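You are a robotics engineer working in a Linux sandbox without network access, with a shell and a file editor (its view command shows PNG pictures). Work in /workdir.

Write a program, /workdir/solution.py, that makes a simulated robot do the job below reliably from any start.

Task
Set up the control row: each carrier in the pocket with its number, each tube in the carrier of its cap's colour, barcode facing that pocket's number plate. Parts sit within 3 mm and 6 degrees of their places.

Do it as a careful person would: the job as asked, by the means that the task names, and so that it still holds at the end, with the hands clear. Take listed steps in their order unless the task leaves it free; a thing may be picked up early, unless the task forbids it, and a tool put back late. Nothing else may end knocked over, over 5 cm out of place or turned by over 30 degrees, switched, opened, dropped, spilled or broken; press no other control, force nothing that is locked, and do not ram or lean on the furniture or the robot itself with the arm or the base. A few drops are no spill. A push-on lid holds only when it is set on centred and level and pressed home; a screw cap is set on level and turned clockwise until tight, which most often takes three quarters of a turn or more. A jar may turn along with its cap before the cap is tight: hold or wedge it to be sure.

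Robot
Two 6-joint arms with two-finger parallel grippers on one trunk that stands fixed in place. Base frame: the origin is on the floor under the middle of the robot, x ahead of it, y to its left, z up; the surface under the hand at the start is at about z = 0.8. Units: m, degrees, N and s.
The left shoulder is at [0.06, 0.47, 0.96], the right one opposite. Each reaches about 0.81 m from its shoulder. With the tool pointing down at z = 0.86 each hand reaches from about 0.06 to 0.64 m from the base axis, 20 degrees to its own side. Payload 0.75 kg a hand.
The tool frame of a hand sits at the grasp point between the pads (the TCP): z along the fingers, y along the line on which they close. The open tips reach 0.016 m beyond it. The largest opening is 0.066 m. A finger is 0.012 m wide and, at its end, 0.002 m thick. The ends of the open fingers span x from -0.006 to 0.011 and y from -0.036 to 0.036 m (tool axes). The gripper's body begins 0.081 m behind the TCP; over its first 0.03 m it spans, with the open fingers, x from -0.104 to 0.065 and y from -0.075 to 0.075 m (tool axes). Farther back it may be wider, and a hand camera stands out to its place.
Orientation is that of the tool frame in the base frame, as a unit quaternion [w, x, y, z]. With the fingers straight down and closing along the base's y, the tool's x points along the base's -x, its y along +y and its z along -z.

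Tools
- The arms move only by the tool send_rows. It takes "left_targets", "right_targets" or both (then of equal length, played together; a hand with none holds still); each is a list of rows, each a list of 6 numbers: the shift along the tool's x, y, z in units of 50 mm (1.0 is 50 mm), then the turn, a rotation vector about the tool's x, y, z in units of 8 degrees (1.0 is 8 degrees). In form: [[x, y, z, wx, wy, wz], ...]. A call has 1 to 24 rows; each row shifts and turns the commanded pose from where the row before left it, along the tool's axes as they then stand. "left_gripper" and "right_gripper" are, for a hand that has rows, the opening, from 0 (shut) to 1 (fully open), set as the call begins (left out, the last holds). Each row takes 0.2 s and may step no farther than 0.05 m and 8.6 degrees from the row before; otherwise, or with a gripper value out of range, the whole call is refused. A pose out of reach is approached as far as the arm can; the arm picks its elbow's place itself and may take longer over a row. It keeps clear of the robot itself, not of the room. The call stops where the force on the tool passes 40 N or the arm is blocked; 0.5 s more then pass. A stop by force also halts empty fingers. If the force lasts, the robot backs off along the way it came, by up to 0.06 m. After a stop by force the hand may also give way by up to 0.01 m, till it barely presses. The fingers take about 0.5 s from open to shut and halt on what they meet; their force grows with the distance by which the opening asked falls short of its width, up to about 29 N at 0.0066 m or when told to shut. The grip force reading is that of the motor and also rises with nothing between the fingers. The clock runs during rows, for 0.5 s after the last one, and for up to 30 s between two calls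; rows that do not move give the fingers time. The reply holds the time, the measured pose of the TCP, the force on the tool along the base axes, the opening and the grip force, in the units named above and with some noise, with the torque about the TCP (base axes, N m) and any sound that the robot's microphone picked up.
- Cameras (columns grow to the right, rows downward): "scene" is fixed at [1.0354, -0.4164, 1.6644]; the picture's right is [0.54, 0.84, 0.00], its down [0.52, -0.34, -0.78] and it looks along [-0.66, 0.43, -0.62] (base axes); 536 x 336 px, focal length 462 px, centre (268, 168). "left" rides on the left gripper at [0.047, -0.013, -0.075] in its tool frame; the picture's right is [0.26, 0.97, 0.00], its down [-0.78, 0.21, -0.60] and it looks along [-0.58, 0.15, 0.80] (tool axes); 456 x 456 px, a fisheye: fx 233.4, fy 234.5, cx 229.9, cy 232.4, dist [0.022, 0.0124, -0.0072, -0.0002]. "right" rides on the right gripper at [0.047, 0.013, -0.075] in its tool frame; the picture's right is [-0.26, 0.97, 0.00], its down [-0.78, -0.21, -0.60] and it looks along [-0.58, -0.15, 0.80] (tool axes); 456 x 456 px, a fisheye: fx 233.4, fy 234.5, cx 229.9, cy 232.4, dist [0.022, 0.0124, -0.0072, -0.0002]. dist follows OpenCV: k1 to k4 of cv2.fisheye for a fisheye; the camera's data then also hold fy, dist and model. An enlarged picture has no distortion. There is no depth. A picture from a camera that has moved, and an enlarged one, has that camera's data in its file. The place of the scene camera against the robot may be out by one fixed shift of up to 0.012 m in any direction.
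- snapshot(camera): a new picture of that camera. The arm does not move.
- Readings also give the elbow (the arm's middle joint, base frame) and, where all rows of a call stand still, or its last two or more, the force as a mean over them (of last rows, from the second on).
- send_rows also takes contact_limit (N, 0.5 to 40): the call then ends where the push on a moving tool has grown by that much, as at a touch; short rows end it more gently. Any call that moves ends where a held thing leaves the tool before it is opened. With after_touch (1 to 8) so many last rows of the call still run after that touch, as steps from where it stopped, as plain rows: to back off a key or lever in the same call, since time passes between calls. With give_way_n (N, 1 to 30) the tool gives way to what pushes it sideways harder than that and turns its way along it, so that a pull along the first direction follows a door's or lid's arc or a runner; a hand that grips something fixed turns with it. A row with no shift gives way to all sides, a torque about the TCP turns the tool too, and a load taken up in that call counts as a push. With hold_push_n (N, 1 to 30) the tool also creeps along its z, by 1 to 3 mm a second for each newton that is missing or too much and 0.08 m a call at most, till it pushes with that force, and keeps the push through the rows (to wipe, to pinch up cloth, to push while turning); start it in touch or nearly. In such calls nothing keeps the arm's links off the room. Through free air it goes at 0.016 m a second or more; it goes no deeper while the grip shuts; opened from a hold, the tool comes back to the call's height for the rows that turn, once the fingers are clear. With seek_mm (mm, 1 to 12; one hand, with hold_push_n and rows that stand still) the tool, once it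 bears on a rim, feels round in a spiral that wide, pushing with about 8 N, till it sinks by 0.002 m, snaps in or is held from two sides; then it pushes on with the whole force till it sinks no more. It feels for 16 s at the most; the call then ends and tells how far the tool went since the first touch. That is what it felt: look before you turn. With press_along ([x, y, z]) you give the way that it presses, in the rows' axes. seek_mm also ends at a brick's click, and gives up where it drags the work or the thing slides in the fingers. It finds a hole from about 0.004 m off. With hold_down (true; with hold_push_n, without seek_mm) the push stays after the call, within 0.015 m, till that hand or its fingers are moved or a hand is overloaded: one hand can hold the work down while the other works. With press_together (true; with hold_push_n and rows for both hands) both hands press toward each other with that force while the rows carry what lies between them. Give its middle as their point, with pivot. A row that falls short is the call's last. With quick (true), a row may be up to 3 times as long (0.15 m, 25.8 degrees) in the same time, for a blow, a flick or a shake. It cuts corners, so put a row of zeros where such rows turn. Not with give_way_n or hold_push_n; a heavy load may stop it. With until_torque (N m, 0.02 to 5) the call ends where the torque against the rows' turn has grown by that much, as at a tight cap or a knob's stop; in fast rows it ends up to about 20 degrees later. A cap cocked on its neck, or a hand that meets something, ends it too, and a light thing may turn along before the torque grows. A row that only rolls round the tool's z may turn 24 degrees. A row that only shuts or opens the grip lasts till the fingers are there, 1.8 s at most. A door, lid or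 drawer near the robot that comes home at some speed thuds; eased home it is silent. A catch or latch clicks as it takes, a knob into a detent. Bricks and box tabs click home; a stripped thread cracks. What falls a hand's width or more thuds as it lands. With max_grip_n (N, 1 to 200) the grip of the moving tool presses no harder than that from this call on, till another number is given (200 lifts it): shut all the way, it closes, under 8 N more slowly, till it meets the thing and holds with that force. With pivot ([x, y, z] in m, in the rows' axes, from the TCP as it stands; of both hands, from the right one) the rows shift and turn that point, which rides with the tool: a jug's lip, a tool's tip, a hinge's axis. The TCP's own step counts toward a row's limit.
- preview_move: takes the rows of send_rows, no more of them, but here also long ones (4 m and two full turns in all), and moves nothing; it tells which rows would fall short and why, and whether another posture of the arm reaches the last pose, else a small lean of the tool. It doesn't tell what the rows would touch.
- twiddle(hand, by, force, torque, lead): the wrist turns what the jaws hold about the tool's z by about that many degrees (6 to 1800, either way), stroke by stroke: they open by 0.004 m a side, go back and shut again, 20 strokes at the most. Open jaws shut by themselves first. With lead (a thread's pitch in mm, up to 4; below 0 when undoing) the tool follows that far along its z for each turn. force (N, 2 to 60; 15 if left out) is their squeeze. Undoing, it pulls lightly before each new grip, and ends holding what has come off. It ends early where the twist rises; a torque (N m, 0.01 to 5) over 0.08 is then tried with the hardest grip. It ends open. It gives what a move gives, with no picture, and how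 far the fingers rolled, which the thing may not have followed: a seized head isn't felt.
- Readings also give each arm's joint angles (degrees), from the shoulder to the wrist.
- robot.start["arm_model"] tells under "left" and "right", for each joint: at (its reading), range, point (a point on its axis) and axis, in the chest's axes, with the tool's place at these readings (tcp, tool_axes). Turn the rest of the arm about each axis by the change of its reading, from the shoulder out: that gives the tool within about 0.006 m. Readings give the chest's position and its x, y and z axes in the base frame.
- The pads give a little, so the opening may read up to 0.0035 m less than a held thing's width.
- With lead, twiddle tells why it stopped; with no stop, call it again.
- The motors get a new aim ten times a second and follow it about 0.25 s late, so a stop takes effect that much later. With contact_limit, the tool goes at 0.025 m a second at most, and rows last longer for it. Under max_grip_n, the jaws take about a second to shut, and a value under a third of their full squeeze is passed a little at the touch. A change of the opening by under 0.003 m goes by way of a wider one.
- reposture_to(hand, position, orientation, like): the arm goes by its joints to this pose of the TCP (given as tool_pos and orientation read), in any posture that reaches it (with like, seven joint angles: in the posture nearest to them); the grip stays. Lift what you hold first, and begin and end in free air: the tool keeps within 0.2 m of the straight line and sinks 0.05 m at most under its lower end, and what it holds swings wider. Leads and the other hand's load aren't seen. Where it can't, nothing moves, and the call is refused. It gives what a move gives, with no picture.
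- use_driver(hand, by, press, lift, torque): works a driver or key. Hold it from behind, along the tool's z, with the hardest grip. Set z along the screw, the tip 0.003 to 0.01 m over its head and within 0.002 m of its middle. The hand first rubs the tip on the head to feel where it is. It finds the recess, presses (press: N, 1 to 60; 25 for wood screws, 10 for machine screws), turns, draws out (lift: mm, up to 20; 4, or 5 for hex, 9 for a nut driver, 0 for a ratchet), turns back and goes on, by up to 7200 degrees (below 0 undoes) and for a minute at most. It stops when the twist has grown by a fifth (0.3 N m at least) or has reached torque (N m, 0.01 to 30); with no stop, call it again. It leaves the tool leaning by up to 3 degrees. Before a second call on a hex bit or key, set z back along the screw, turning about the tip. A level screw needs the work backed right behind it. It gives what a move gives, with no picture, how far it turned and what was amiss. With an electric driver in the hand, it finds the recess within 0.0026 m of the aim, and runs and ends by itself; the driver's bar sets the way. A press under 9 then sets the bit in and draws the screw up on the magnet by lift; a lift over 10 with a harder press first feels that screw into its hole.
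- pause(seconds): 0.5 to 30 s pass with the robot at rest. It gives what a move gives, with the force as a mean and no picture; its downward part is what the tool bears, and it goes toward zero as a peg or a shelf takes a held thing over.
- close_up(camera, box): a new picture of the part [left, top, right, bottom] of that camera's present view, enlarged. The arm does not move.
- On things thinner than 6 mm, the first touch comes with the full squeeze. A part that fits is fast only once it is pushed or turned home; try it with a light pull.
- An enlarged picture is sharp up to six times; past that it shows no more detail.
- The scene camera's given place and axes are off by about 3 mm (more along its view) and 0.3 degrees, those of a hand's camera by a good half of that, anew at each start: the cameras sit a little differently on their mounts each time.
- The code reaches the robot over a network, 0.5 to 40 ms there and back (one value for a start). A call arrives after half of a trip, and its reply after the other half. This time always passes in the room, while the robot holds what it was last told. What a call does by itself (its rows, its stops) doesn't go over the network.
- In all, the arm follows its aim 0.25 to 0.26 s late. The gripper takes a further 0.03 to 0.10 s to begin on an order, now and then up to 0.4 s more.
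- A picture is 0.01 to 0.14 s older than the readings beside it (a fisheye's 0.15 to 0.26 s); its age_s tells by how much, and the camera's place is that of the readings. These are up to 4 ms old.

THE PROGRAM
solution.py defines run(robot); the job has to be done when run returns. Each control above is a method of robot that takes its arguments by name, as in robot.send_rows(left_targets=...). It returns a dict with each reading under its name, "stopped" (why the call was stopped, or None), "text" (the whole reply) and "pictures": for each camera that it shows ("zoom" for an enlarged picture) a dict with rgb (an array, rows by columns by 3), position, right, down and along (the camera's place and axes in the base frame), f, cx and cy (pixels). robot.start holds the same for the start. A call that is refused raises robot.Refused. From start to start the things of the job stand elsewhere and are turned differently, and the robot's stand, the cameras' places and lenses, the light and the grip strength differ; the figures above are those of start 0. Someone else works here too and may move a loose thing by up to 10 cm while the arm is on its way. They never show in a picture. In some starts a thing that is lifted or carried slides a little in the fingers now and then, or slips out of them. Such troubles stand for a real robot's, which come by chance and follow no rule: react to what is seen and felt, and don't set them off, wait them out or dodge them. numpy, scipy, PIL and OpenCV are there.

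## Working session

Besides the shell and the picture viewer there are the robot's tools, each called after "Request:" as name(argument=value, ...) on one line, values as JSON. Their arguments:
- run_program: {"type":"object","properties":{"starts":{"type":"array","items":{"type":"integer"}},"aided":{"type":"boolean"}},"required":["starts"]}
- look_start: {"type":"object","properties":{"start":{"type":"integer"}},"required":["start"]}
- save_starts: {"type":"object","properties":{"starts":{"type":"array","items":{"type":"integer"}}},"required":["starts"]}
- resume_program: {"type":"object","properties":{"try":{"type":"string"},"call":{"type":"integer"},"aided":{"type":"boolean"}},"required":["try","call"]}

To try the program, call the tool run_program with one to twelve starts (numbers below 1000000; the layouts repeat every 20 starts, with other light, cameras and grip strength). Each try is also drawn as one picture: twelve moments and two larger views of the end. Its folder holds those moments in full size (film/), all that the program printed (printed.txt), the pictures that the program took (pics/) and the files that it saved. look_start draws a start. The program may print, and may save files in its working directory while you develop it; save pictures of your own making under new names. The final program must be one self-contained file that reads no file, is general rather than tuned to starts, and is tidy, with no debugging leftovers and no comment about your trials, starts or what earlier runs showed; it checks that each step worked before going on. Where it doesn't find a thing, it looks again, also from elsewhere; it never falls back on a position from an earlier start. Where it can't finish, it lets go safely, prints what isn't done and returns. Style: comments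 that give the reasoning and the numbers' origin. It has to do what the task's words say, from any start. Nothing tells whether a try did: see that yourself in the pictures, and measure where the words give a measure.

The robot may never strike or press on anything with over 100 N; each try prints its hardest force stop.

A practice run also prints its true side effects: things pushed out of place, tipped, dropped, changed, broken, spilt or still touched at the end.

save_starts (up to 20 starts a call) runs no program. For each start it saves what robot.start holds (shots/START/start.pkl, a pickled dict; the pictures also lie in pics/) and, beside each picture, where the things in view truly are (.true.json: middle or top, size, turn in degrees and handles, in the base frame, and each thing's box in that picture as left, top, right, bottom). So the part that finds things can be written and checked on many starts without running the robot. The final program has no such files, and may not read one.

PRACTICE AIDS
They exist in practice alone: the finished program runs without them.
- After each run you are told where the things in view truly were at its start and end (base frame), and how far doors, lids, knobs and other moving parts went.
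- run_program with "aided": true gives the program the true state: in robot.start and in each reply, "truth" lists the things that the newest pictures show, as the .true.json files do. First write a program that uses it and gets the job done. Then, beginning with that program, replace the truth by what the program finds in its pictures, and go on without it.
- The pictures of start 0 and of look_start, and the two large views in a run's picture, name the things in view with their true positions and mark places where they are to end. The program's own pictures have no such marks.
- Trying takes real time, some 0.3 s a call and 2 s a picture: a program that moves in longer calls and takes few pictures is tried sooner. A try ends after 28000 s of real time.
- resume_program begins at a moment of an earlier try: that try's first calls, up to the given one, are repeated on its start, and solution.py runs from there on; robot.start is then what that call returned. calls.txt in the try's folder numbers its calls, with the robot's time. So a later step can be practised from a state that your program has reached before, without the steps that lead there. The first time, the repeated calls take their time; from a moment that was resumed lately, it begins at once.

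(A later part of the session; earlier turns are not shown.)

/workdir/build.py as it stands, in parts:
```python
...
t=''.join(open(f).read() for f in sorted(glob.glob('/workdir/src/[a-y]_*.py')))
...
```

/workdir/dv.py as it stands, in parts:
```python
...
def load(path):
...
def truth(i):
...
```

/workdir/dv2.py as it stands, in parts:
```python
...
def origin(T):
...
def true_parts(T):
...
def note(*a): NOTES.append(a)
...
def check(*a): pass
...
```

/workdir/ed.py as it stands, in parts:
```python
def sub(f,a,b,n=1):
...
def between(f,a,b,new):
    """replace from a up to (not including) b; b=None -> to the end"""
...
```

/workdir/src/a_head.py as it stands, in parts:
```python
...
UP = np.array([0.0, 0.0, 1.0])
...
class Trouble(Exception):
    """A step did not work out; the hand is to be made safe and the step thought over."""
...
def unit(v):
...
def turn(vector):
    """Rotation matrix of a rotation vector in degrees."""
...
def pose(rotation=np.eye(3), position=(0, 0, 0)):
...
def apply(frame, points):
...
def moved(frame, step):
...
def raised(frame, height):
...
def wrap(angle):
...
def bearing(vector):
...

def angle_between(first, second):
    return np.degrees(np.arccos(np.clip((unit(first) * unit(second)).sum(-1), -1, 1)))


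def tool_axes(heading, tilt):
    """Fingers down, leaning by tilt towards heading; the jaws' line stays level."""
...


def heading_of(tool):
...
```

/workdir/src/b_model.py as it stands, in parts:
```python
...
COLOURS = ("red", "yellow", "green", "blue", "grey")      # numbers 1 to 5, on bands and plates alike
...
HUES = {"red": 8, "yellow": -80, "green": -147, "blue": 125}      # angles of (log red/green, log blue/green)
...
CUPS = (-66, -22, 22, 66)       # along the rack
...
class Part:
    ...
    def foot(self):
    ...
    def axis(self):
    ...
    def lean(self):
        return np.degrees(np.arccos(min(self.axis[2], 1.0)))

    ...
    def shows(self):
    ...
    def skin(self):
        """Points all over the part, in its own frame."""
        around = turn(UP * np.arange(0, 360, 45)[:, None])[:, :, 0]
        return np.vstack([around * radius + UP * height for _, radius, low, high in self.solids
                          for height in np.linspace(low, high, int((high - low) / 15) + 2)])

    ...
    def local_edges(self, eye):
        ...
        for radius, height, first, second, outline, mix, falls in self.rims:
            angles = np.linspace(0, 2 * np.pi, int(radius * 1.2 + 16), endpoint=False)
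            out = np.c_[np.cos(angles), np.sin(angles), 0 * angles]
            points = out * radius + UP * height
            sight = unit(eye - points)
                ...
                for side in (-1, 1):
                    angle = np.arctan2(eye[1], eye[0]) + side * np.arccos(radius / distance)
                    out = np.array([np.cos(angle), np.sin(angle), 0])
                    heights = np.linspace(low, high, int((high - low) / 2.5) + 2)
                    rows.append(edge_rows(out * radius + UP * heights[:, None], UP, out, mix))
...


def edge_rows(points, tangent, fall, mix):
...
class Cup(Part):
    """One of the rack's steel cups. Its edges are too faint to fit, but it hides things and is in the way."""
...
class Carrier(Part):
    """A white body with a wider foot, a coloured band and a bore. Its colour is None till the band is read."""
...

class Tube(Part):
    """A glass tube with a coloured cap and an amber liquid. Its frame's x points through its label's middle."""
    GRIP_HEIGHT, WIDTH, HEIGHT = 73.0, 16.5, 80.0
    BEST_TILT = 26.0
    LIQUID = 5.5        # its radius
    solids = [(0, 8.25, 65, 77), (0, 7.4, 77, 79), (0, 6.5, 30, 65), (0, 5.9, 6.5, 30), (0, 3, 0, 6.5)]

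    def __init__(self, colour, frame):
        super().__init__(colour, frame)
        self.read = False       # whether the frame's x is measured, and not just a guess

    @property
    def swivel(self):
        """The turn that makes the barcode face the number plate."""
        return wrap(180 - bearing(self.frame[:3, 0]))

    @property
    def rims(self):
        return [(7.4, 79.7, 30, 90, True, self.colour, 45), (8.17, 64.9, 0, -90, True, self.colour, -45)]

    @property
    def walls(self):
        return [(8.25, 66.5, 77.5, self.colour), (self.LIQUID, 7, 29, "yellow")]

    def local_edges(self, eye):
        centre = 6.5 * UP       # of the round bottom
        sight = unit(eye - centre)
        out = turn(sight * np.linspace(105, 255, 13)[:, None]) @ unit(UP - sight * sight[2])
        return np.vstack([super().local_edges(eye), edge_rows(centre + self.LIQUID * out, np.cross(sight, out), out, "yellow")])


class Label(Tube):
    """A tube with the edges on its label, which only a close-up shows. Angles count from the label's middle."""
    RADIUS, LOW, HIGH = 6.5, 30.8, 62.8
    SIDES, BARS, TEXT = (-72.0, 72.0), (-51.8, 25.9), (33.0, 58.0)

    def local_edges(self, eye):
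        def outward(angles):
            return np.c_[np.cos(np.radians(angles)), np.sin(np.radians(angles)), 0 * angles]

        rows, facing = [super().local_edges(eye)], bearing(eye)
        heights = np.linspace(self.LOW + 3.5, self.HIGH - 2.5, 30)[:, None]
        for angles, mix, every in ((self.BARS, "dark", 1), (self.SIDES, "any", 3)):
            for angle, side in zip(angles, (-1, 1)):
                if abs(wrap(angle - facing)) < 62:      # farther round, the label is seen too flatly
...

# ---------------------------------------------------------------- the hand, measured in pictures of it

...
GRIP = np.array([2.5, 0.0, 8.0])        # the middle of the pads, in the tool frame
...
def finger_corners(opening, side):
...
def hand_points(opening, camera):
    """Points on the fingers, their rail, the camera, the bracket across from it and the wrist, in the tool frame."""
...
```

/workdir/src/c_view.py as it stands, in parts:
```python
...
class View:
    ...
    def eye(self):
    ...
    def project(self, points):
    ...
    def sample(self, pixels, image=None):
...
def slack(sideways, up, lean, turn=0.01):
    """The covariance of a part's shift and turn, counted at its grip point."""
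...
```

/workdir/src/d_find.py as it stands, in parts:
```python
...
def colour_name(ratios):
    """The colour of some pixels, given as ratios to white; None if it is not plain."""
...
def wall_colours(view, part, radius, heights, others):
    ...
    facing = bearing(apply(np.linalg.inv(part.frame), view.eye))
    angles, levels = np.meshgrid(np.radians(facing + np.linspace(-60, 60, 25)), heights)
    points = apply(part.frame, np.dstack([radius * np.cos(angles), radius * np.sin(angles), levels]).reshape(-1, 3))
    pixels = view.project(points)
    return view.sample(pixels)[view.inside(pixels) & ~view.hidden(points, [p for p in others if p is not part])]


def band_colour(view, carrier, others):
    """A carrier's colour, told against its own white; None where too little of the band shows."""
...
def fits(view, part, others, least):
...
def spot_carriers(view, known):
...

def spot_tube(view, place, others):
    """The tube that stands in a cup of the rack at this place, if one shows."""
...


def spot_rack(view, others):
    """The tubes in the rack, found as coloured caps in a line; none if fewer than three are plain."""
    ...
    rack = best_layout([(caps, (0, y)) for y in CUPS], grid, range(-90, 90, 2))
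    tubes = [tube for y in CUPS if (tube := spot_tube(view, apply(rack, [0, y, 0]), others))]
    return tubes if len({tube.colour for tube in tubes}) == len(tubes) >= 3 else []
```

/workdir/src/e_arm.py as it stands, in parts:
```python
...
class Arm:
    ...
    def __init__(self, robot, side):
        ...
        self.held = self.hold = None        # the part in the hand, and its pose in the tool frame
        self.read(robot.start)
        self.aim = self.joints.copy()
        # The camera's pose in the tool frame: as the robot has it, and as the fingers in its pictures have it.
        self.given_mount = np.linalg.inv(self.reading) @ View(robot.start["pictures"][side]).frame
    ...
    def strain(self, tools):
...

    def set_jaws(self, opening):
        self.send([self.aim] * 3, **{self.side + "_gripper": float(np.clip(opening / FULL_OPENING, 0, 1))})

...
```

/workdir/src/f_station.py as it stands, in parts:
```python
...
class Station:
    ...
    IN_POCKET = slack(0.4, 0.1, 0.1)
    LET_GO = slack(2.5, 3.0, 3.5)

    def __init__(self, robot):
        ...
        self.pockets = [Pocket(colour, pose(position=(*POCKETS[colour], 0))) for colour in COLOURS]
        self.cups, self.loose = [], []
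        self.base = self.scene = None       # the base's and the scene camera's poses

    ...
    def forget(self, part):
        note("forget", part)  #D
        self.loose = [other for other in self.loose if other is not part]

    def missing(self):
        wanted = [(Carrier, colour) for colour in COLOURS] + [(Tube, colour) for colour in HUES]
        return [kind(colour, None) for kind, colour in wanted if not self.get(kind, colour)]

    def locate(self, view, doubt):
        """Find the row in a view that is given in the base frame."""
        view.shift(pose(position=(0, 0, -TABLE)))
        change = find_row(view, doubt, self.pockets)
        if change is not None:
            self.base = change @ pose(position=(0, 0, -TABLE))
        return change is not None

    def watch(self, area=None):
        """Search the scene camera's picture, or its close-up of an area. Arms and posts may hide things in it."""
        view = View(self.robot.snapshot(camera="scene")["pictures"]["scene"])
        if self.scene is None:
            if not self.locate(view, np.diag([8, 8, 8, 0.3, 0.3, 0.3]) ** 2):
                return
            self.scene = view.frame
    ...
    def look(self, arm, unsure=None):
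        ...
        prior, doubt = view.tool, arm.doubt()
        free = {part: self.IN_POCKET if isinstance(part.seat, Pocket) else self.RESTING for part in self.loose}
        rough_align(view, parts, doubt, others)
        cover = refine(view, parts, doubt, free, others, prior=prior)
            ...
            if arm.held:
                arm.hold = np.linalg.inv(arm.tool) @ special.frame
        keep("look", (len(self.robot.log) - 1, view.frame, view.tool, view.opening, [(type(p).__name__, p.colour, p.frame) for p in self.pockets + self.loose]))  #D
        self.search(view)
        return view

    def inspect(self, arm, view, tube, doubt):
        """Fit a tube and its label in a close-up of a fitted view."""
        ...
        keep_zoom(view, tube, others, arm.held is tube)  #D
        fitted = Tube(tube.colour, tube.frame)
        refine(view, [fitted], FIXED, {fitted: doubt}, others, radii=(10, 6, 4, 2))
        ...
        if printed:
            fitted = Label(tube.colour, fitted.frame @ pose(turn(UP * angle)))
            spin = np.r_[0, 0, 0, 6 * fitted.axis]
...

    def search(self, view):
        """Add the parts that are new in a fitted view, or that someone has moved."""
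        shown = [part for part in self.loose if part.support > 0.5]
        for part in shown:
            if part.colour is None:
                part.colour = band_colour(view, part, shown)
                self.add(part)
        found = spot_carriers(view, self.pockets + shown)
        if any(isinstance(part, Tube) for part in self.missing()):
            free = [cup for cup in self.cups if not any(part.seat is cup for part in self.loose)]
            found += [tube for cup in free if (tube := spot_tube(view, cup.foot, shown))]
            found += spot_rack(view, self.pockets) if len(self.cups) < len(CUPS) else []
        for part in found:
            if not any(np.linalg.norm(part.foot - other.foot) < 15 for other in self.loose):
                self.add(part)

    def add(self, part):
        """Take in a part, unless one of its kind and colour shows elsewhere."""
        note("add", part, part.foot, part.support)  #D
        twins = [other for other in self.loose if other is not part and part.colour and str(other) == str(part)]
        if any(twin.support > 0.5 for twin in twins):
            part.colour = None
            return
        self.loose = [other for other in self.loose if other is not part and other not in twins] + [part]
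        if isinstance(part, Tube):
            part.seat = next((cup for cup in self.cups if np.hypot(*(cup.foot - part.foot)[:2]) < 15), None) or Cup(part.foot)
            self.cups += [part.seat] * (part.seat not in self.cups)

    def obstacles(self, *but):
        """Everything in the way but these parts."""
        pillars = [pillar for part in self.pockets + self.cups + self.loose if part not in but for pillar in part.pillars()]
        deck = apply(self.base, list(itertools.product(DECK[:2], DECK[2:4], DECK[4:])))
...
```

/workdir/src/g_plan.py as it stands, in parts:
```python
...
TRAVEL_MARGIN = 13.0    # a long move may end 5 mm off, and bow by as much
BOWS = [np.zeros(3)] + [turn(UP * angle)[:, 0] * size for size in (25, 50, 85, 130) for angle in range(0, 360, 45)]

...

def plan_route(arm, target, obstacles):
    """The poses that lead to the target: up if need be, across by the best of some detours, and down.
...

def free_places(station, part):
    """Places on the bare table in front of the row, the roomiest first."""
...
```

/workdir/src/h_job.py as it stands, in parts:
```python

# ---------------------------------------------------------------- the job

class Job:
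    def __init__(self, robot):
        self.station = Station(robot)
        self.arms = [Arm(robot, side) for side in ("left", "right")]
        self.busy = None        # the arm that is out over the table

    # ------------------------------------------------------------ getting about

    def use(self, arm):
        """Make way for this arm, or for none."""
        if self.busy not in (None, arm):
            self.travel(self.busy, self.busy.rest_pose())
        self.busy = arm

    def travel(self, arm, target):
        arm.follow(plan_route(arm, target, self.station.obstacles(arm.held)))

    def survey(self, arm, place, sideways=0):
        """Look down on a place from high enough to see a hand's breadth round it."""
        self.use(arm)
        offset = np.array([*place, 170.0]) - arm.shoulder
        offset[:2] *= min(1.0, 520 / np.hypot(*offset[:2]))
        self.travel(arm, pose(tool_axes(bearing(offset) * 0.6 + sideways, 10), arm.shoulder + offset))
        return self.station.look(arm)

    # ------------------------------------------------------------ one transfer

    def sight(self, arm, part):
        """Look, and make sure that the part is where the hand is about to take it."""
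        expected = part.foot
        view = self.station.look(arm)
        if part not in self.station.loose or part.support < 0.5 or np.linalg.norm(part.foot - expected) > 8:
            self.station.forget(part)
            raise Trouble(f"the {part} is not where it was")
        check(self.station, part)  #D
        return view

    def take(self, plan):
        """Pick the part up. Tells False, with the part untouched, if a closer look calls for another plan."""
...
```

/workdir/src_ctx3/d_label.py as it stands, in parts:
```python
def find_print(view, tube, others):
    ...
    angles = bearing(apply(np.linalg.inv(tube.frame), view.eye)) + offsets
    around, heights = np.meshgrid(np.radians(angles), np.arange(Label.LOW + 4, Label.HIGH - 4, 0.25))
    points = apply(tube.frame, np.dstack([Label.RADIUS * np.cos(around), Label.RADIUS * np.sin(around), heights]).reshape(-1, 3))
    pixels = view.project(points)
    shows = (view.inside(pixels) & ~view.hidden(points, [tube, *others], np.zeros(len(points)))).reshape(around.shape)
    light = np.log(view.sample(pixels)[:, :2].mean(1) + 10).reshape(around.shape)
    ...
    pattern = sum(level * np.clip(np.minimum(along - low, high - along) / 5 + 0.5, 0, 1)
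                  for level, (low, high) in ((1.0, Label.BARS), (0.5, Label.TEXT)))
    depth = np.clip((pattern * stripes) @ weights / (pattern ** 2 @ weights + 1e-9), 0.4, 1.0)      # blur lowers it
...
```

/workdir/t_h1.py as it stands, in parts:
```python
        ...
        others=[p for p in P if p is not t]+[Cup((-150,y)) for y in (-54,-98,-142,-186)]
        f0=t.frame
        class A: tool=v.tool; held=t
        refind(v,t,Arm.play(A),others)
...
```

```bash
cd /workdir && python3 - <<'E'
from ed import *
between('b_model.py','class Tube(Part)','# ---------------------------------------------------------------- the hand, measured','''class Tube(Part):
    """A glass tube with a coloured cap and an amber liquid. Its frame's x points through its label's middle."""
    GRIP_HEIGHT, WIDTH, HEIGHT = 73.0, 16.5, 80.0
    BEST_TILT = 26.0
    RADIUS, LIQUID = 6.5, 5.5
    LOW, HIGH = 30.8, 62.8      # the label's ends; its other measures are angles from its middle
    SIDES, BARS, TEXT = (-72.0, 72.0), (-51.8, 25.9), (33.0, 58.0)
    solids = [(0, 8.25, 65, 77), (0, 7.4, 77, 79), (0, RADIUS, 30, 65), (0, 5.9, RADIUS, 30), (0, 3, 0, RADIUS)]

    def __init__(self, colour, frame, read=False):
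        super().__init__(colour, frame)
        self.read = read        # whether the frame's x is measured, and not just a guess

    @property
    def swivel(self):
        """The turn that makes the barcode face the number plate."""
        return wrap(180 - bearing(self.frame[:3, 0]))

    @property
    def rims(self):
        return [(7.4, 79.7, 30, 90, True, self.colour, 45), (8.17, 64.9, 0, -90, True, self.colour, -45)]

    @property
    def walls(self):
        return [(8.25, 66.5, 77.5, self.colour), (self.LIQUID, 7, 29, "yellow")]

    def local_edges(self, eye):
        """With the liquid's round bottom and, once its place is known, the label's lower end."""
        centre = self.RADIUS * UP
        sight = unit(eye - centre)
        down = turn(sight * np.linspace(105, 255, 13)[:, None]) @ unit(UP - sight * sight[2])
        angles = np.linspace(-65, 65, 20)
        out = outward(angles[(abs(wrap(angles - bearing(eye))) < 55) & self.read])
        return np.vstack([super().local_edges(eye),
                          edge_rows(centre + self.LIQUID * down, np.cross(sight, down), down, "yellow"),
                          edge_rows(out * self.RADIUS + UP * self.LOW, np.cross(UP, out), UP, "yellow")])


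class Label(Tube):
    """A tube with the sides of its label and of the bars on it, which only a close-up shows."""

    def local_edges(self, eye):
        rows = [super().local_edges(eye)]
        heights = np.linspace(self.LOW + 3.5, self.HIGH - 2.5, 30)[:, None]
        for angles, mix, every in ((self.BARS, "dark", 1), (self.SIDES, "any", 3)):
            for angle, side in zip(angles, (-1, 1)):
                if abs(wrap(angle - bearing(eye))) < 62:      # farther round, the label is seen too flatly
                    out = outward(angle)
                    rows.append(edge_rows(out * self.RADIUS + UP * heights[::every], UP, side * np.cross(UP, out), mix))
        return np.vstack(rows)


''')
sub('a_head.py','''def angle_between(''','''def outward(angles):
    """Level unit vectors with these bearings."""
    angles = np.radians(angles)
    return np.stack([np.cos(angles), np.sin(angles), 0 * angles], -1)


def angle_between(''')
sub('b_model.py','''            angles = np.linspace(0, 2 * np.pi, int(radius * 1.2 + 16), endpoint=False)
            out = np.c_[np.cos(angles), np.sin(angles), 0 * angles]
''','''            out = outward(np.linspace(0, 360, int(radius * 1.2 + 16), endpoint=False))
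''')
sub('b_model.py','''                    angle = np.arctan2(eye[1], eye[0]) + side * np.arccos(radius / distance)
                    out = np.array([np.cos(angle), np.sin(angle), 0])
''','''                    out = outward(bearing(eye) + side * np.degrees(np.arccos(radius / distance)))
''')
sub('b_model.py','''        around = turn(UP * np.arange(0, 360, 45)[:, None])[:, :, 0]
        return np.vstack([around * radius''','''        return np.vstack([outward(np.arange(0, 360, 45)) * radius''')
sub('g_plan.py','turn(UP * angle)[:, 0] * size','outward(angle) * size')
sub('d_find.py','''    angles, levels = np.meshgrid(np.radians(facing + np.linspace(-60, 60, 25)), heights)
    points = apply(part.frame, np.dstack([radius * np.cos(angles), radius * np.sin(angles), levels]).reshape(-1, 3))
''','''    points = apply(part.frame, radius * outward(facing + np.linspace(-60, 60, 25)) + heights[:, None, None] * UP).reshape(-1, 3)
''')
sub('d_label.py','''    around, heights = np.meshgrid(np.radians(angles), np.arange(Label.LOW + 4, Label.HIGH - 4, 0.25))
    points = apply(tube.frame, np.dstack([Label.RADIUS * np.cos(around), Label.RADIUS * np.sin(around), heights]).reshape(-1, 3))
''','''    heights = np.arange(tube.LOW + 4, tube.HIGH - 4, 0.25)
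    points = apply(tube.frame, tube.RADIUS * outward(angles) + heights[:, None, None] * UP).reshape(-1, 3)
''')
sub('d_label.py','reshape(around.shape)','reshape(len(heights), -1)',2)
sub('d_label.py','Label.BARS), (0.5, Label.TEXT','tube.BARS), (0.5, tube.TEXT')
sub('f_station.py','fitted = Tube(tube.colour, tube.frame)','fitted = Tube(tube.colour, tube.frame, tube.read)')
sub('f_station.py','fitted.frame @ pose(turn(UP * angle)))','fitted.frame @ pose(turn(UP * angle)), True)')
sub('/workdir/t_h1.py','        f0=t.frame\n','        f0=t.frame; t.read=True\n')
E
python3 t_h1.py 013_start6 | cut -c11- | sed -n 1,12p; python3 t_h1.py 013_start3 | cut -c11-; python3 build.py
```

```text
 211 yellow tube 64 0.95 was [-1.09  0.13] now [-0.28 -0.32] foot in tool [46.38 -0.08 66.26] true tilt 1
 216 yellow tube 64 0.88 was [0.31 0.22] now [2.9  1.19] foot in tool [46.34 -0.   66.16] true tilt 3
 219 yellow tube 64 0.77 was [0.78 0.45] now [3.05 1.61] foot in tool [46.51 -0.44 66.09] true tilt 4
 227 yellow tube 39 0.77 was [ 0.4  -0.71] now [3.31 0.67] foot in tool [47.44 -0.26 65.23] true tilt 4
 247 blue tube 65 0.89 was [-0.63 -0.85] now [0.22 0.1 ] foot in tool [33.71 -0.79 73.78] true tilt 0
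 251 blue tube 65 0.83 was [-0.9  -0.01] now [-0.89  0.05] foot in tool [33.46 -0.99 73.79] true tilt 0
 254 blue tube 65 0.74 was [-0.95 -0.62] now [ 2.46 -1.39] foot in tool [34.01 -0.52 73.49] true tilt 3
 259 blue tube 65 0.69 was [-0.82 -0.02] now [ 5.03 -0.77] foot in tool [36.09 -0.86 72.51] true tilt 5
 262 blue tube 64 0.72 was [0.3  1.08] now [ 5.59 -0.01] foot in tool [35.98 -0.77 72.48] true tilt 6
 266 blue tube 65 0.72 was [0.42 0.35] now [ 8.83 -0.51] foot in tool [40.97 -0.46 69.48] true tilt 9
 269 blue tube 65 0.77 was [0.62 0.65] now [5.12 0.37] foot in tool [40.92 -0.46 69.45] true tilt 5
 284 blue tube 42 0.74 was [0.44 0.68] now [3.37 0.6 ] foot in tool [40.58 -0.86 69.75] true tilt 4
 177 green tube 62 0.74 was [ 0.2  -0.37] now [0.23 0.2 ] foot in tool [29.92 -1.14 73.55] true tilt 1
 181 green tube 62 0.73 was [-0.36  0.18] now [-0.91  0.38] foot in tool [28.72 -0.76 74.09] true tilt 1
 184 green tube 62 0.63 was [-0.43  0.04] now [-0.42 -0.84] foot in tool [30.2  -0.25 73.02] true tilt 1
 194 green tube 38 0.63 was [-0.44  1.2 ] now [0.4  1.09] foot in tool [30.15 -1.7  73.17] true tilt 0
 219 blue tube 68 0.84 was [0.46 0.41] now [-0.38  0.1 ] foot in tool [47.69  1.29 65.53] true tilt 1
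 223 blue tube 69 0.72 was [0.67 0.75] now [ 1.79 -0.6 ] foot in tool [47.91  1.76 64.99] true tilt 3
 226 blue tube 69 0.7 was [ 0.3  -0.02] now [ 1.02 -1.11] foot in tool [48.34  1.88 64.89] true tilt 2
 237 blue tube 42 0.83 was [-1.02  1.26] now [ 2.14 -0.13] foot in tool [49.76  1.21 63.16] true tilt 3
 256 red tube 64 0.84 was [-0.22  1.  ] now [-0.07 -0.38] foot in tool [46.53  0.13 67.98] true tilt 1
 260 red tube 63 0.95 was [ 0.75 -0.38] now [-0.07  0.12] foot in tool [46.88  0.19 67.7 ] true tilt 0
 263 red tube 65 0.92 was [0.32 1.12] now [-0.28  0.22] foot in tool [46.69  0.22 67.19] true tilt 0
 273 red tube 38 0.82 was [0.82 1.39] now [1.02 0.23] foot in tool [47.65 -0.83 66.4 ] true tilt 1
 300 yellow tube 68 0.82 was [0.4  0.71] now [-0.67 -0.3 ] foot in tool [51.39  1.44 63.09] true tilt 1
 305 yellow tube 68 0.84 was [0.57 0.56] now [ 1.87 -0.29] foot in tool [51.36  1.4  63.12] true tilt 3
 308 yellow tube 68 0.76 was [1.55 0.11] now [ 3.06 -0.35] foot in tool [51.7   0.84 63.29] true tilt 3
 318 yellow tube 42 0.81 was [0.81 0.13] now [ 4.03 -0.9 ] foot in tool [53.33  0.69 61.17] true tilt 4
1584 lines
```

```bash
cd /workdir && python3 - <<'E'
from ed import *
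t=open('src/g_plan.py').read()
route=t[t.index('def plan_route('):t.index('def free_places(')]
open('src/g_plan.py','w').write('''# ---------------------------------------------------------------- choosing poses and ways

TILTS = np.arange(-48, 67, 6)
HEADINGS = np.arange(-180, 180, 5)
TURNS = np.array([[tool_axes(heading, tilt) for heading in HEADINGS] for tilt in TILTS])
SIGHT = np.array([0.0, 0.0, 150.0])     # in the tool frame: a thing here shows from the side, clear of the fingers
TRAVEL_MARGIN = 13.0                    # a long move may end 5 mm off, and bow by as much
BOWS = [np.zeros(3)] + [outward(angle) * size for size in (25, 50, 85, 130) for angle in range(0, 360, 45)]


class Transfer:
    """A way to move a part to a place, which may be the floor of a seat. It ends upright unless it is to stay lying.

    tilt and first are the tool's tilt and heading when it takes the part, second its heading when it sets it down.
    """

    def __init__(self, cost, arm, part, seat, place, lying, tilt, first, second):
        self.cost, self.arm, self.part, self.seat, self.place, self.lying = cost, arm, part, seat, place, lying
        self.tilt, self.first, self.second = tilt, first, second


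def tool_pose(point, heading, tilt, anchor=GRIP):
    """The tool's pose that puts the anchor, a point of the tool frame, at this point."""
    axes = tool_axes(heading, tilt)
    return pose(axes, point - axes @ anchor)


def open_width(part):
    return part.WIDTH + 13      # a move ends up to 3 mm off, and the pictures may be out by as much


def pose_costs(arm, point, anchor, best_tilt, opening, obstacles, wanted=True):
    """What speaks against putting the anchor at the point, for each tilt and heading; infinite if it can't be done."""
    tools = np.tile(np.eye(4), (2, *TURNS.shape[:2], 1, 1))
    tools[..., :3, :3], tools[..., :3, 3] = TURNS, point - TURNS @ anchor
    tools[1, ..., 2, 3] += 70       # on the way in and out
    stretch, spare = arm.strain(tools)
    tools, stretch, spare = tools[0], stretch.max(0), spare.min(0)
    hand, room = hand_points(opening, arm.mount[:3, 3]), np.zeros(stretch.shape)
    possible = (stretch < arm.REACH) & (spare > 9) & wanted
    room[possible] = [obstacles.clearance(apply(tool, hand)) for tool in tools[possible]]
    sideways = wrap(HEADINGS - bearing(point - arm.shoulder))
    # A nearly straight arm moves coarsely, and a tilt lets the camera see the part's side.
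    costs = (((TILTS[:, None] - best_tilt) / 20) ** 2 + (sideways / 80) ** 2
             + (np.maximum(stretch - 555, 0) / 28) ** 2 + (np.maximum(13 - room, 0) / 5) ** 2)
    for failed in arm.failures:     # what has gone wrong once is tried in another way
        unlike = ((tools[..., :3, :3] - failed[:3, :3]) ** 2).sum((-1, -2)) / 0.5 ** 2
        costs += 4 * np.exp(-unlike - ((tools[..., :3, 3] - failed[:3, 3]) ** 2).sum(-1) / 60 ** 2)
    return np.where(room > 3.5, costs, np.inf)


def plan_look(station, arms, place, sideways):
    """An arm and a pose for a look at a place, from its shoulder's side or that many degrees round from there."""
    point, obstacles = np.array([*place[:2], 20.0]), station.obstacles()
    costs = np.array([pose_costs(arm, point, SIGHT, 18, arm.opening, obstacles, (TILTS[:, None] >= 0) & (HEADINGS % 10 == 0))
                      + (wrap(HEADINGS - 0.6 * bearing(point - arm.shoulder) - sideways) / 25) ** 2 + 1.5 * arm.parked
                      for arm in arms])
    k, i, j = np.unravel_index(costs.argmin(), costs.shape)
    return (arms[k], tool_pose(point, HEADINGS[j], TILTS[i], SIGHT)) if np.isfinite(costs.min()) else None


def taking_costs(arm, part, obstacles):
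    """The costs of the poses that take the part. A fallen one is taken square across, its top away from the camera."""
    if arm.held is part:
        unlike = ((TURNS - arm.tool[:3, :3]) ** 2).sum((-1, -2))
        return np.where(unlike == unlike.min(), 0, np.inf)
    if not part.fallen:
        return pose_costs(arm, part.grip_point, GRIP, part.BEST_TILT, open_width(part), obstacles, TILTS[:, None] >= -12)
    square = abs(outward(HEADINGS + 90) @ part.axis) < np.sin(np.radians(3))
    return pose_costs(arm, part.grip_point + PLANNED_LIFT * UP, GRIP, 0, open_width(part), obstacles, square)


def plan_transfer(station, arms, part, seat=None, place=None, swivel=None, lying=False):
    """The best way to bring a part into a seat or to a place on the table, turned by swivel if that is given."""
    place = seat.floor if seat else place
    point = place + UP * (part.WIDTH / 2 + PLANNED_LIFT if lying else part.GRIP_HEIGHT)
    obstacles, best = station.obstacles(part), None
    # Standing the part up adds its lean to the tool's tilt.
    leans = np.degrees(np.arctan2(outward(HEADINGS) @ part.axis, part.axis[2])) * (not lying)
    tilts = np.arange(len(TILTS))[:, None] + np.round(leans / (TILTS[1] - TILTS[0])).astype(int)
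    for arm in arms:
        first = np.where((tilts >= 0) & (tilts < len(TILTS)), taking_costs(arm, part, obstacles), np.inf)
        wanted = np.isin(np.arange(len(TILTS)), tilts[np.isfinite(first)]) & (lying | (TILTS >= -12))
        second = pose_costs(arm, point, GRIP, 0 if lying else part.BEST_TILT, open_width(part), obstacles, wanted[:, None])
        costs = first[:, :, None] + second[np.clip(tilts, 0, len(TILTS) - 1)] + 2 * arm.parked
        change = wrap(HEADINGS - HEADINGS[:, None])
        if swivel is None:
            costs += (change / 150) ** 2
        else:
            # What is left of the turn takes another transfer. A barcode should face the camera on the way in.
            left = abs(wrap(change - swivel))
            costs += np.where(left <= 2.5, 0, 12 + left / 8) + (HEADINGS / 50) ** 4 * (not lying)
        i, j, k = np.unravel_index(costs.argmin(), costs.shape)
        if costs[i, j, k] < (best.cost if best else np.inf):
            best = Transfer(costs[i, j, k], arm, part, seat, place, lying, TILTS[i], HEADINGS[j], HEADINGS[k])
    return best


def free_places(station, part):
    """Places on the bare table in front of the row, with room for the hand."""
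    places = np.array(list(itertools.product(range(-185, -84, 20), range(-240, 221, 20), [0.0])))
    others = [other.foot[:2] for other in station.cups + station.loose if other is not part]
    return places[np.linalg.norm(places[:, None, :2] - np.array(others), axis=2).min(1) > 58]


def cheapest(plans):
    return min(filter(None, plans), key=lambda plan: plan.cost, default=None)


def plan_relay(station, arms, carrier, seat):
    """For a carrier that no one arm can bring all the way: the first leg, to where the other arm can take it."""
    shoulders, plans = np.array([arm.shoulder for arm in station.arms]), []
    places = [place for place in free_places(station, carrier) if np.hypot(*(place - carrier.foot)[:2]) > 25]
    for place in sorted(places, key=lambda place: np.linalg.norm(shoulders - place, axis=1).max())[:4]:
        first = plan_transfer(station, arms, carrier, place=place)
        second = first and plan_transfer(station, station.arms, Carrier(carrier.colour, pose(position=place)), seat)
        if second:
            first.cost += second.cost + 5
            plans.append(first)
    return cheapest(plans)


'''+route.rstrip()+'\n\n')
sub('g_plan.py','''BOWS = [''','''PLANNED_LIFT = 7.0                      # at a fallen part, the fingertips may come that much nearer to things
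BOWS = [''')
sub('b_model.py','''    @property
    def grip_point(self):''','''    @property
    def fallen(self):
        return self.lean > 9        # a seat lets a tube lean by half as much

    @property
    def floor(self):
        """Where the foot of a part rests that is seated in this one."""
        return self.foot + self.FLOOR * UP

    @property
    def top(self):
        return max(pillar[3] for pillar in self.pillars())

    @property
    def grip_point(self):''')
sub('b_model.py','return np.degrees(np.arccos(min(self.axis[2], 1.0)))','return angle_between(self.axis, UP)')
sub('a_head.py','''def tool_axes(''','''def righting(axis):
    """The least rotation that makes this axis upright."""
    return turn(unit(np.cross(axis, UP)) * angle_between(axis, UP))


def tool_axes(''')
sub('e_arm.py','''        self.read(robot.start)
''','''        self.parked, self.failures = True, []       # whether it is out of the way; poses at which it had trouble
        self.read(robot.start)
''')
sub('f_station.py','''        self.cups, self.loose = [], []
''','''        self.arms = [Arm(robot, side) for side in ("left", "right")]
        self.cups, self.loose = [], []
        self.last_seen = np.array([-100.0, 0, 0])       # where a part went missing
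''')
sub('f_station.py','''        self.loose = [other for other in self.loose if other is not part]

''','''        self.loose = [other for other in self.loose if other is not part]
        self.last_seen = part.foot

    def seats(self, part):
        """The seats that are free for this part."""
        seats = self.pockets if isinstance(part, Carrier) else self.cups + [c for c in self.loose if isinstance(c, Carrier)]
        return [seat for seat in seats if not any(other.seat is seat and other is not part for other in self.loose)]

    def settle(self, part):
        """Tell from a part's fitted pose whether it is seated or stands on the table, and take that as exact."""
        part.seat = next((seat for seat in self.seats(part) if np.linalg.norm(part.foot - seat.floor) < 3.5), None)
        if part.lean > 6.5:
            part.seat = None
        elif part.seat or abs(part.foot[2]) < 3:
            rotation = np.eye(3) if isinstance(part, Tube) else righting(part.axis)
            middle = part.grip_point
            part.frame = pose(rotation @ part.frame[:3, :3], part.foot)
            part.frame = moved(part.frame, [*(middle - part.grip_point)[:2], (part.seat.floor[2] if part.seat else 0) - part.foot[2], 0, 0, 0])

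''')
sub('f_station.py','''    def obstacles(self, *but):
        """Everything in the way but these parts."""
        pillars = [pillar for part in self.pockets + self.cups + self.loose if part not in but for pillar in part.pillars()]''','''    def obstacles(self, but=None):
        """Everything in the way but one part."""
        parts = [part for part in self.pockets + self.cups + self.loose if str(part) != str(but)]
        pillars = [pillar for part in parts for pillar in part.pillars()]''')
sub('f_station.py','''                arm.hold = np.linalg.inv(arm.tool) @ special.frame
''','''                arm.hold = np.linalg.inv(arm.tool) @ special.frame
            elif special.shows:
                self.settle(special)
            else:
                self.forget(special)
''')
sub('f_station.py','''        free = {part: self.IN_POCKET if isinstance(part.seat, Pocket) else self.RESTING for part in self.loose}
''','''        free = {part: self.FALLEN if part.fallen else self.IN_POCKET if isinstance(part.seat, Pocket) else self.RESTING
                for part in self.loose}
''')
sub('f_station.py','''    LET_GO = slack''','''    FALLEN = slack(2.0, 1.0, 1.5, 3.0)
    LET_GO = slack''')
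open('src/h_job.py','w').write('''
# ---------------------------------------------------------------- the job

class Job:
    STEPS = 60      # nine transfers do it; the rest is for relays, second turns and mishaps

    def __init__(self, robot):
        self.station = Station(robot)
        self.arms = self.station.arms
        self.arm = self.arms[0]     # the arm at work; the other one is parked
        self.lost = set()           # names of parts that a search of the whole table did not find
        self.tries = 0              # at setting down the part in the hand
        self.checked = False        # whether the row has been looked over since the last transfer

    # ------------------------------------------------------------ getting about

    def travel(self, target):
        self.arm.follow(plan_route(self.arm, target, self.station.obstacles(self.arm.held)))

    def withdraw(self):
        if not self.arm.parked:
            self.travel(self.arm.rest_pose())
            self.arm.parked = True

    def use(self, arm):
        if arm is not self.arm:
            self.withdraw()
        self.arm, arm.parked = arm, False

    def lift(self):
        """Straight up, till the hand and its load are clear of what stands close round them."""
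        arm = self.arm
        rise, _ = self.station.obstacles(arm.held).passage(apply(arm.tool, arm.skin())[None], TRAVEL_MARGIN)
        if rise[0] > 1:
            arm.go(raised(arm.tool, min(rise[0], 90)), pace=10)

    def survey(self, place, sideways=0, arms=None):
        """Look at a place from high enough to see a hand's breadth round it. Returns the view, if there is one."""
        plan = plan_look(self.station, arms or self.arms, place, sideways)
        if plan is None:
            return None
        self.use(plan[0])
        if self.arm.opening < 30:
            self.arm.set_jaws(40)
        self.travel(plan[1])
        return self.station.look(self.arm)

    # ------------------------------------------------------------ one transfer

    def sight(self, part):
        """Look, and make sure that the part is where the hand is about to take it."""
        expected = part.grip_point
        view = self.station.look(self.arm)
        if part not in self.station.loose or not part.shows or np.linalg.norm(part.grip_point - expected) > 8:
            self.station.forget(part)
            raise Trouble(f"the {part} is not where it was")
        check(self.station, part)  #D
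        return view

    def take(self, plan):
        """Pick the part up. Tells False, with the part untouched, if a closer look calls for another plan."""
        arm, part, station = plan.arm, plan.part, self.station

        def grip(height=0.0):
            heading = plan.first
            if part.fallen:
                heading += (bearing(part.axis) - heading + 90) % 180 - 90
            tool = tool_pose(part.grip_point, heading, plan.tilt)
            # A lying tube is lower than the fingertips reach, so it is taken nearer to them.
            tips = apply(tool, finger_corners(part.WIDTH, 1)[:4])[:, 2].min() - apply(part.frame, part.skin())[:, 2].min()
            return raised(tool, height + max(1.5 - tips, 0))

        over = part.top - grip()[2, 3] + 18     # the fingertips pass the part's top here
        arm.set_jaws(open_width(part))
        self.travel(grip(over + 22))
        view = self.sight(part)
        if isinstance(part, Tube) and not part.fallen:
            read = part.read
            station.inspect(arm, view, part, station.RESTING)
            check(self.station, part)  #D
            if part.read and not read:
                return False
        arm.go(grip(over + 6))
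        arm.settle(grip(over + 6), within=2.0)
        self.sight(part)
        if station.obstacles(part).clearance(apply(grip(PLANNED_LIFT / 2 * part.fallen), arm.skin())) < 2:
            raise Trouble(f"there is no room for the hand at the {part}")
        arm.go(grip(4), pace=10)
        self.sight(part)
        if not arm.settle(grip(), within=1.0) and np.linalg.norm(arm.miss(grip())[:3]) > 3.5:
            raise Trouble(f"the hand does not get round the {part}")
        arm.set_jaws(0)
        note("SHUT", part, arm.opening, arm.miss(grip()))  #D
        if not arm.grips(part):
            raise Trouble(f"the fingers did not close on the {part}")
        arm.held, arm.hold, part.seat = part, np.linalg.inv(arm.tool) @ part.frame, None
        self.tries, self.checked = 0, False
        self.lift()
        self.check_hold()
        return True

    def check_hold(self):
        """Feel and see that the part is in the hand, and measure how it sits there now."""
        arm, part = self.arm, self.arm.held
        if not arm.grips(part):
            raise Trouble(f"the {part} slipped out of the fingers")
        self.station.look(arm)
        note("HOLD", part, arm.opening, apply(np.linalg.inv(arm.tool), part.grip_point) - GRIP, np.degrees(part.axis), part.support)  #D
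        check(self.station, part)  #D

    def set_down(self, plan):
        arm, part, seat = plan.arm, plan.part, plan.seat
        depth = seat.RIM - seat.FLOOR if seat else 0.0

        def place():
            return seat.floor if seat else plan.place

        def bottom():
            """The point that is to come to the place, in the tool frame."""
            lowest = [*part.grip_point[:2], apply(part.frame, part.skin())[:, 2].min()]
            return apply(np.linalg.inv(arm.tool), lowest if plan.lying else part.foot)

        def height():
            return apply(arm.tool, bottom())[2] - place()[2]

        def tool_at(level):
            """The tool's pose for the part as it is to end, but that far over its place."""
            upright = np.eye(3) if plan.lying else righting(part.axis)
            swing = wrap(plan.second - heading_of(upright @ arm.tool[:3, :3]))
            if isinstance(part, Tube) and part.read:
                swing += np.clip(wrap(part.swivel - swing), -10, 10)
            rotation = turn(UP * swing) @ upright @ arm.tool[:3, :3]
            return pose(rotation, place() + level * UP - rotation @ bottom())

        self.tries += 1
        self.travel(tool_at(depth + TRAVEL_MARGIN + 2))
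        self.check_hold()
        for _ in range(3):
            arm.go(tool_at(depth + 7), bottom(), pace=10)
            self.check_hold()
            for _ in range(6):
                miss = arm.miss(tool_at(height()), bottom())
                if np.hypot(*miss[:2]) < 1.0 and np.linalg.norm(miss[3:]) < 2 and height() < depth + 6:
                    break
                arm.go(tool_at(np.clip(height() - 1, depth + 1.5, depth + 4)), bottom())
            # Down in short steps, which the soft joints turn into a light push, till the part sinks no more.
            for _ in range(int(depth / 4) + 5):
                before = height()
                arm.go(tool_at(max(before - 6, -4)), bottom(), pace=6, free=False)
                note("down", height())  #D
                if height() > before - 1.0:
                    break
            self.check_hold()
            note("DOWN", height())  #D
            if height() < 2.0:
                self.let_go()
                note("PLACED", part, part.seat, part.foot - place(), part.lean, part.support, getattr(part, "swivel", 0.0))  #D
                check(self.station, part)  #D
                return
            arm.go(raised(arm.tool, depth + 5 - height()), pace=10)
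        raise Trouble(f"the {part} does not go down into its place")

    def let_go(self):
        """Open, rise clear of the part and see how it has come to rest."""
        arm, part = self.arm, self.arm.held
        arm.held = None
        arm.set_jaws(open_width(part))
        arm.go(raised(arm.tool, part.top + 32 - arm.tool[2, 3]), pace=10)
        self.station.look(arm, unsure=part)

    def recover(self):
        """After a trouble: bring the hand clear, and see how things stand."""
        arm, station, dropped = self.arm, self.station, None
        if arm.held and not arm.grips(arm.held):
            dropped, arm.held = arm.held, None
            station.drop(dropped)
        else:
            arm.failures.append(arm.tool)
        if not arm.held and arm.asked < arm.opening + 1:
            arm.set_jaws(arm.opening + 13)
        self.lift()
        station.look(arm, unsure=dropped)

    # ------------------------------------------------------------ the whole

    def prepare(self):
        """Find the row and the parts, and let each arm learn its errors from two looks at them."""
        station = self.station
        for arm in self.arms:
            arm.park()
        station.watch([(-230, 70), (-250, 0)])
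        station.watch([(-230, 70), (0, 270)])
        for arm in self.arms:
            arm.base = station.base
        for arm, side in zip(self.arms[::-1], (-1, 1)):
            self.survey((-40, 110 * side), 0, [arm])
            self.survey((-80, 30 * side), -25 * side, [arm])

    def hunt(self):
        """Search for the missing parts: near the last one's place first, then all over, then from other sides."""
        station = self.station
        places = sorted(itertools.product((-185, -90, 5), range(-330, 250, 115)),
                        key=lambda place: np.hypot(*(station.last_seen[:2] - place)))
        for sideways in (0, 40, -40):
            unread = [part.foot for part in station.loose if part.colour is None]
            for place in [*unread, station.last_seen, *places]:
                if set(map(str, station.missing())) <= self.lost:
                    return
                note("MISSING", *station.missing(), place)  #D
                self.survey(place, sideways)
            self.withdraw()
            station.watch()
        self.lost |= set(map(str, station.missing()))

    def home(self, part):
        """The seat that a part belongs in, if it is ready for it."""
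        seat = self.station.get(Pocket if isinstance(part, Carrier) else Carrier, part.colour)
        ready = seat in self.station.seats(part) and (isinstance(part, Carrier) or self.is_done(seat))
        return seat if ready else None

    def is_done(self, part):
        """A seat leaves a part less than the task's 3 mm. Of its 6 degrees, some are kept for the reading's error."""
        if part.seat is None or part.seat.colour != part.colour:
            return False
        return isinstance(part, Carrier) or (part.read and abs(part.swivel) < 3 and np.hypot(part.swivel, part.lean) < 5)

    def plan_home(self, part, arms):
        """The next transfer on a part's way to its seat."""
        seat = self.home(part)
        if seat is None:
            return None
        if isinstance(part, Tube):
            plan = plan_transfer(self.station, arms, part, seat, swivel=None if part.fallen else part.swivel)
            if plan and not part.read:
                plan.cost += 3      # a closer look may call for another plan
            return plan
        plan = plan_transfer(self.station, arms, part, seat)
        return plan if plan and plan.cost < 10 else cheapest([plan, plan_relay(self.station, arms, part, seat)])

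    def plan_aside(self):
        """A way to put down the part in the hand, so that it can be taken anew."""
        station, part = self.station, self.arm.held
        if isinstance(part, Tube):
            return cheapest(plan_transfer(station, [self.arm], part, seat) for seat in station.seats(part) if seat in station.cups)
        places = sorted(free_places(station, part), key=lambda place: np.linalg.norm(place - part.foot))
        return cheapest(plan_transfer(station, [self.arm], part, place=place) for place in places[:12:3])

    def next_transfer(self):
        """Carriers come first, then tubes."""
        if self.arm.held:
            return (self.tries < 2 and self.plan_home(self.arm.held, [self.arm])) or self.plan_aside()
        for kind in (Carrier, Tube):
            plan = cheapest(self.plan_home(part, self.arms) for part in self.station.loose
                            if isinstance(part, kind) and part.colour and not self.is_done(part))
            if plan:
                return plan
        return None

    def look_over(self):
        """See the whole row once more, with each label in a close-up."""
        for y in (-50, 70):
            view = self.survey((0, y))
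            for tube in self.station.loose:
                if view and isinstance(tube, Tube) and tube.shows and abs(tube.foot[1] - y) < 60:
                    self.station.inspect(self.arm, view, tube, self.station.RESTING)
        self.checked = True

    def step(self):
        """Do the next thing; tells False when nothing is left that can be done."""
        if not self.arm.held:
            self.hunt()
        plan = self.next_transfer()
        if plan is None:
            if self.checked or self.arm.held:
                return False
            self.look_over()
            return True
        note("PLAN", plan.part, plan.arm.side, plan.seat, plan.place, "cost", plan.cost, "tilt", plan.tilt, plan.first, plan.second)  #D
        self.use(plan.arm)
        if self.arm.held or self.take(plan):
            self.set_down(plan)
        return True

    def run(self):
        self.prepare()
        troubled = False
        for _ in range(self.STEPS):
            try:
                if troubled:
                    self.recover()
                troubled = False
                if not self.step():
                    break
            except Trouble as trouble:
                print(f"Trouble: {trouble}.")
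                note("TROUBLE", trouble)  #D
                troubled = True
        self.withdraw()
        left = [*self.station.missing(), *(part for part in self.station.loose if part.colour and not self.is_done(part))]
        print("Not done: " + ", ".join(map(str, left)) + "." if left else "The control row is set up.")


def run(robot):
    Job(robot).run()
''')
sub('e_arm.py','''    def set_jaws(self, opening):
''','''    def grips(self, part):
        """Whether the jaws stand at this part's width; the pads give by up to 3.5 mm."""
        return part.WIDTH - 4.5 < self.opening < part.WIDTH + 1.5

    def set_jaws(self, opening):
        self.asked = opening
''')
sub('e_arm.py','''        self.aim = self.joints.copy()
        # The cam''','''        self.aim, self.asked = self.joints.copy(), self.opening
        # The cam''')
sub('f_station.py','''    def missing(self):''','''    def drop(self, part):
        """The first guess for a part that has left the hand: it fell straight down, into a seat if there is one."""
        seat = next((seat for seat in self.seats(part) if np.hypot(*(seat.foot - part.foot)[:2]) < 8), None)
        part.frame = pose(righting(part.axis) @ part.frame[:3, :3], seat.floor if seat else part.foot * [1, 1, 0])
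        if isinstance(part, Tube):
            part.read = False

    def missing(self):''')
between('f_station.py','    def search(self','    def obstacles(self','''    def search(self, view):
        """Add the parts that are new in a fitted view, or that someone has moved."""
        shown = [part for part in self.loose if part.shows or any(part is arm.held for arm in self.arms)]
        for part in shown:
            if part.colour is None:
                part.colour = band_colour(view, part, shown)
                self.add(part)
        found = spot_carriers(view, self.pockets + shown)
        for kind in {type(part) for part in self.missing()}:
            found += [spot_seated(view, kind, seat, self.pockets + shown) for seat in self.seats(kind(None, None))]
            found += spot_rack(view, self.pockets) if kind is Tube and len(self.cups) < len(CUPS) else []
        for part in filter(None, found):
            if not any(np.linalg.norm(part.foot - other.foot) < 15 for other in self.loose):
                self.add(part)

    def add(self, part):
        """Take in a part, unless one of its kind and colour shows elsewhere or is in a hand."""
        note("add", part, part.foot, part.support)  #D
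        twins = [other for other in self.loose if other is not part and part.colour and str(other) == str(part)]
        if any(twin.shows or twin is arm.held for twin in twins for arm in self.arms):
            part.colour = None
            return
        self.loose = [other for other in self.loose if other is not part and other not in twins] + [part]
        if isinstance(part.seat, Cup) and all(np.hypot(*(cup.foot - part.foot)[:2]) > 15 for cup in self.cups):
            self.cups.append(part.seat)
        self.settle(part)

''')
between('d_find.py','def spot_tube(','def spot_rack','''def spot_seated(view, kind, seat, others):
    """The carrier or tube that stands in a seat, if one shows."""
    part, others = kind(None, pose(turn(180 * UP), seat.floor)), [seat, *others]
    part.seat = seat
    if kind is Carrier:
        part.colour = band_colour(view, part, others)
    else:
        cap = apply(part.frame, list(itertools.product((-3, 0, 3), (-3, 0, 3), (76, 78))))
        part.colour = colour_name(view.sample(view.project(cap)) + 8)
    plain = part.colour in (COLOURS if kind is Carrier else HUES)
    return part if plain and fits(view, part, others, 0.7) else None


''')
sub('d_find.py','spot_tube(view, apply(rack, [0, y, 0]), others))]','spot_seated(view, Tube, Cup(apply(rack, [0, y, 0])), others))]')
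sub('d_find.py','''    return tubes if len(''','''    for tube in tubes:
        tube.seat = Cup(tube.foot)
    return tubes if len(''')
E
python3 build.py; cat > t_plan.py <<'E'
exec(open('/workdir/dv2.py').read())
def mkstation(i):
    class R: start=pickle.load(open(f'/workdir/shots/{i}/start.pkl','rb'))
    j=Job(R); s=j.station; T=truth(i); o=origin(T); s.base=pose(position=-o)
    for a in s.arms: a.base=s.base
    s.loose=[p for p in true_parts(T) if not isinstance(p,Pocket) and p.colour in COLOURS]
    s.cups=[Cup((-150,y)) for y in (-54,-98,-142,-186)]
    for p in s.loose: s.settle(p)
    return j,s
if __name__=='__main__':
  for i in map(int,sys.argv[1:]):
    j,s=mkstation(i); t0=time.time(); out=[]
    for p in s.loose:
        if isinstance(p,Tube): p.frame=p.frame@pose(turn(UP*({'red':-40,'yellow':-125,'green':-80,'blue':-155}[p.colour]-90))); p.read=True
    for k in range(14):
        p=j.next_transfer()
        if p is None: break
        for a in s.arms: a.parked=a is not p.arm
        out.append(f"{str(p.part)[:3]}{type(p.part).__name__[0]}{p.arm.side[0]}{'' if p.seat else '*'}({p.cost:.0f},{p.tilt})")
        sw=p.second-p.first
        if isinstance(p.part,Tube): sw+=np.clip(wrap(p.part.swivel-sw),-10,10)
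        p.part.frame=pose(turn(UP*sw)@p.part.frame[:3,:3],p.place); s.settle(p.part)
    print(i,f'{time.time()-t0:.0f}s',' '.join(out),'LEFT',[str(p) for p in s.loose if not j.is_done(p)])
E
python3 t_plan.py 1 2 4
```

```text
1781 lines
1 12s yelCl(2,12) redCl(0,12) bluCl(2,30) greCr(4,24) greCl(7,36) greTl(1,30) bluTl(1,36) yelTl(2,42) redTl(3,36) LEFT []
2 14s yelCl(2,12) redCl(0,12) greCl(0,18) bluCl(2,24) greCl(5,36) greTl(1,30) bluTl(1,36) yelTl(1,36) redTl(2,30) LEFT []
4 9s redCl(2,18) bluCr(3,18) greCr(1,18) greCl(5,30) yelCl(4,36) greTl(2,36) bluTr(4,24) yelTr(2,36) redTr(6,48) LEFT []
```

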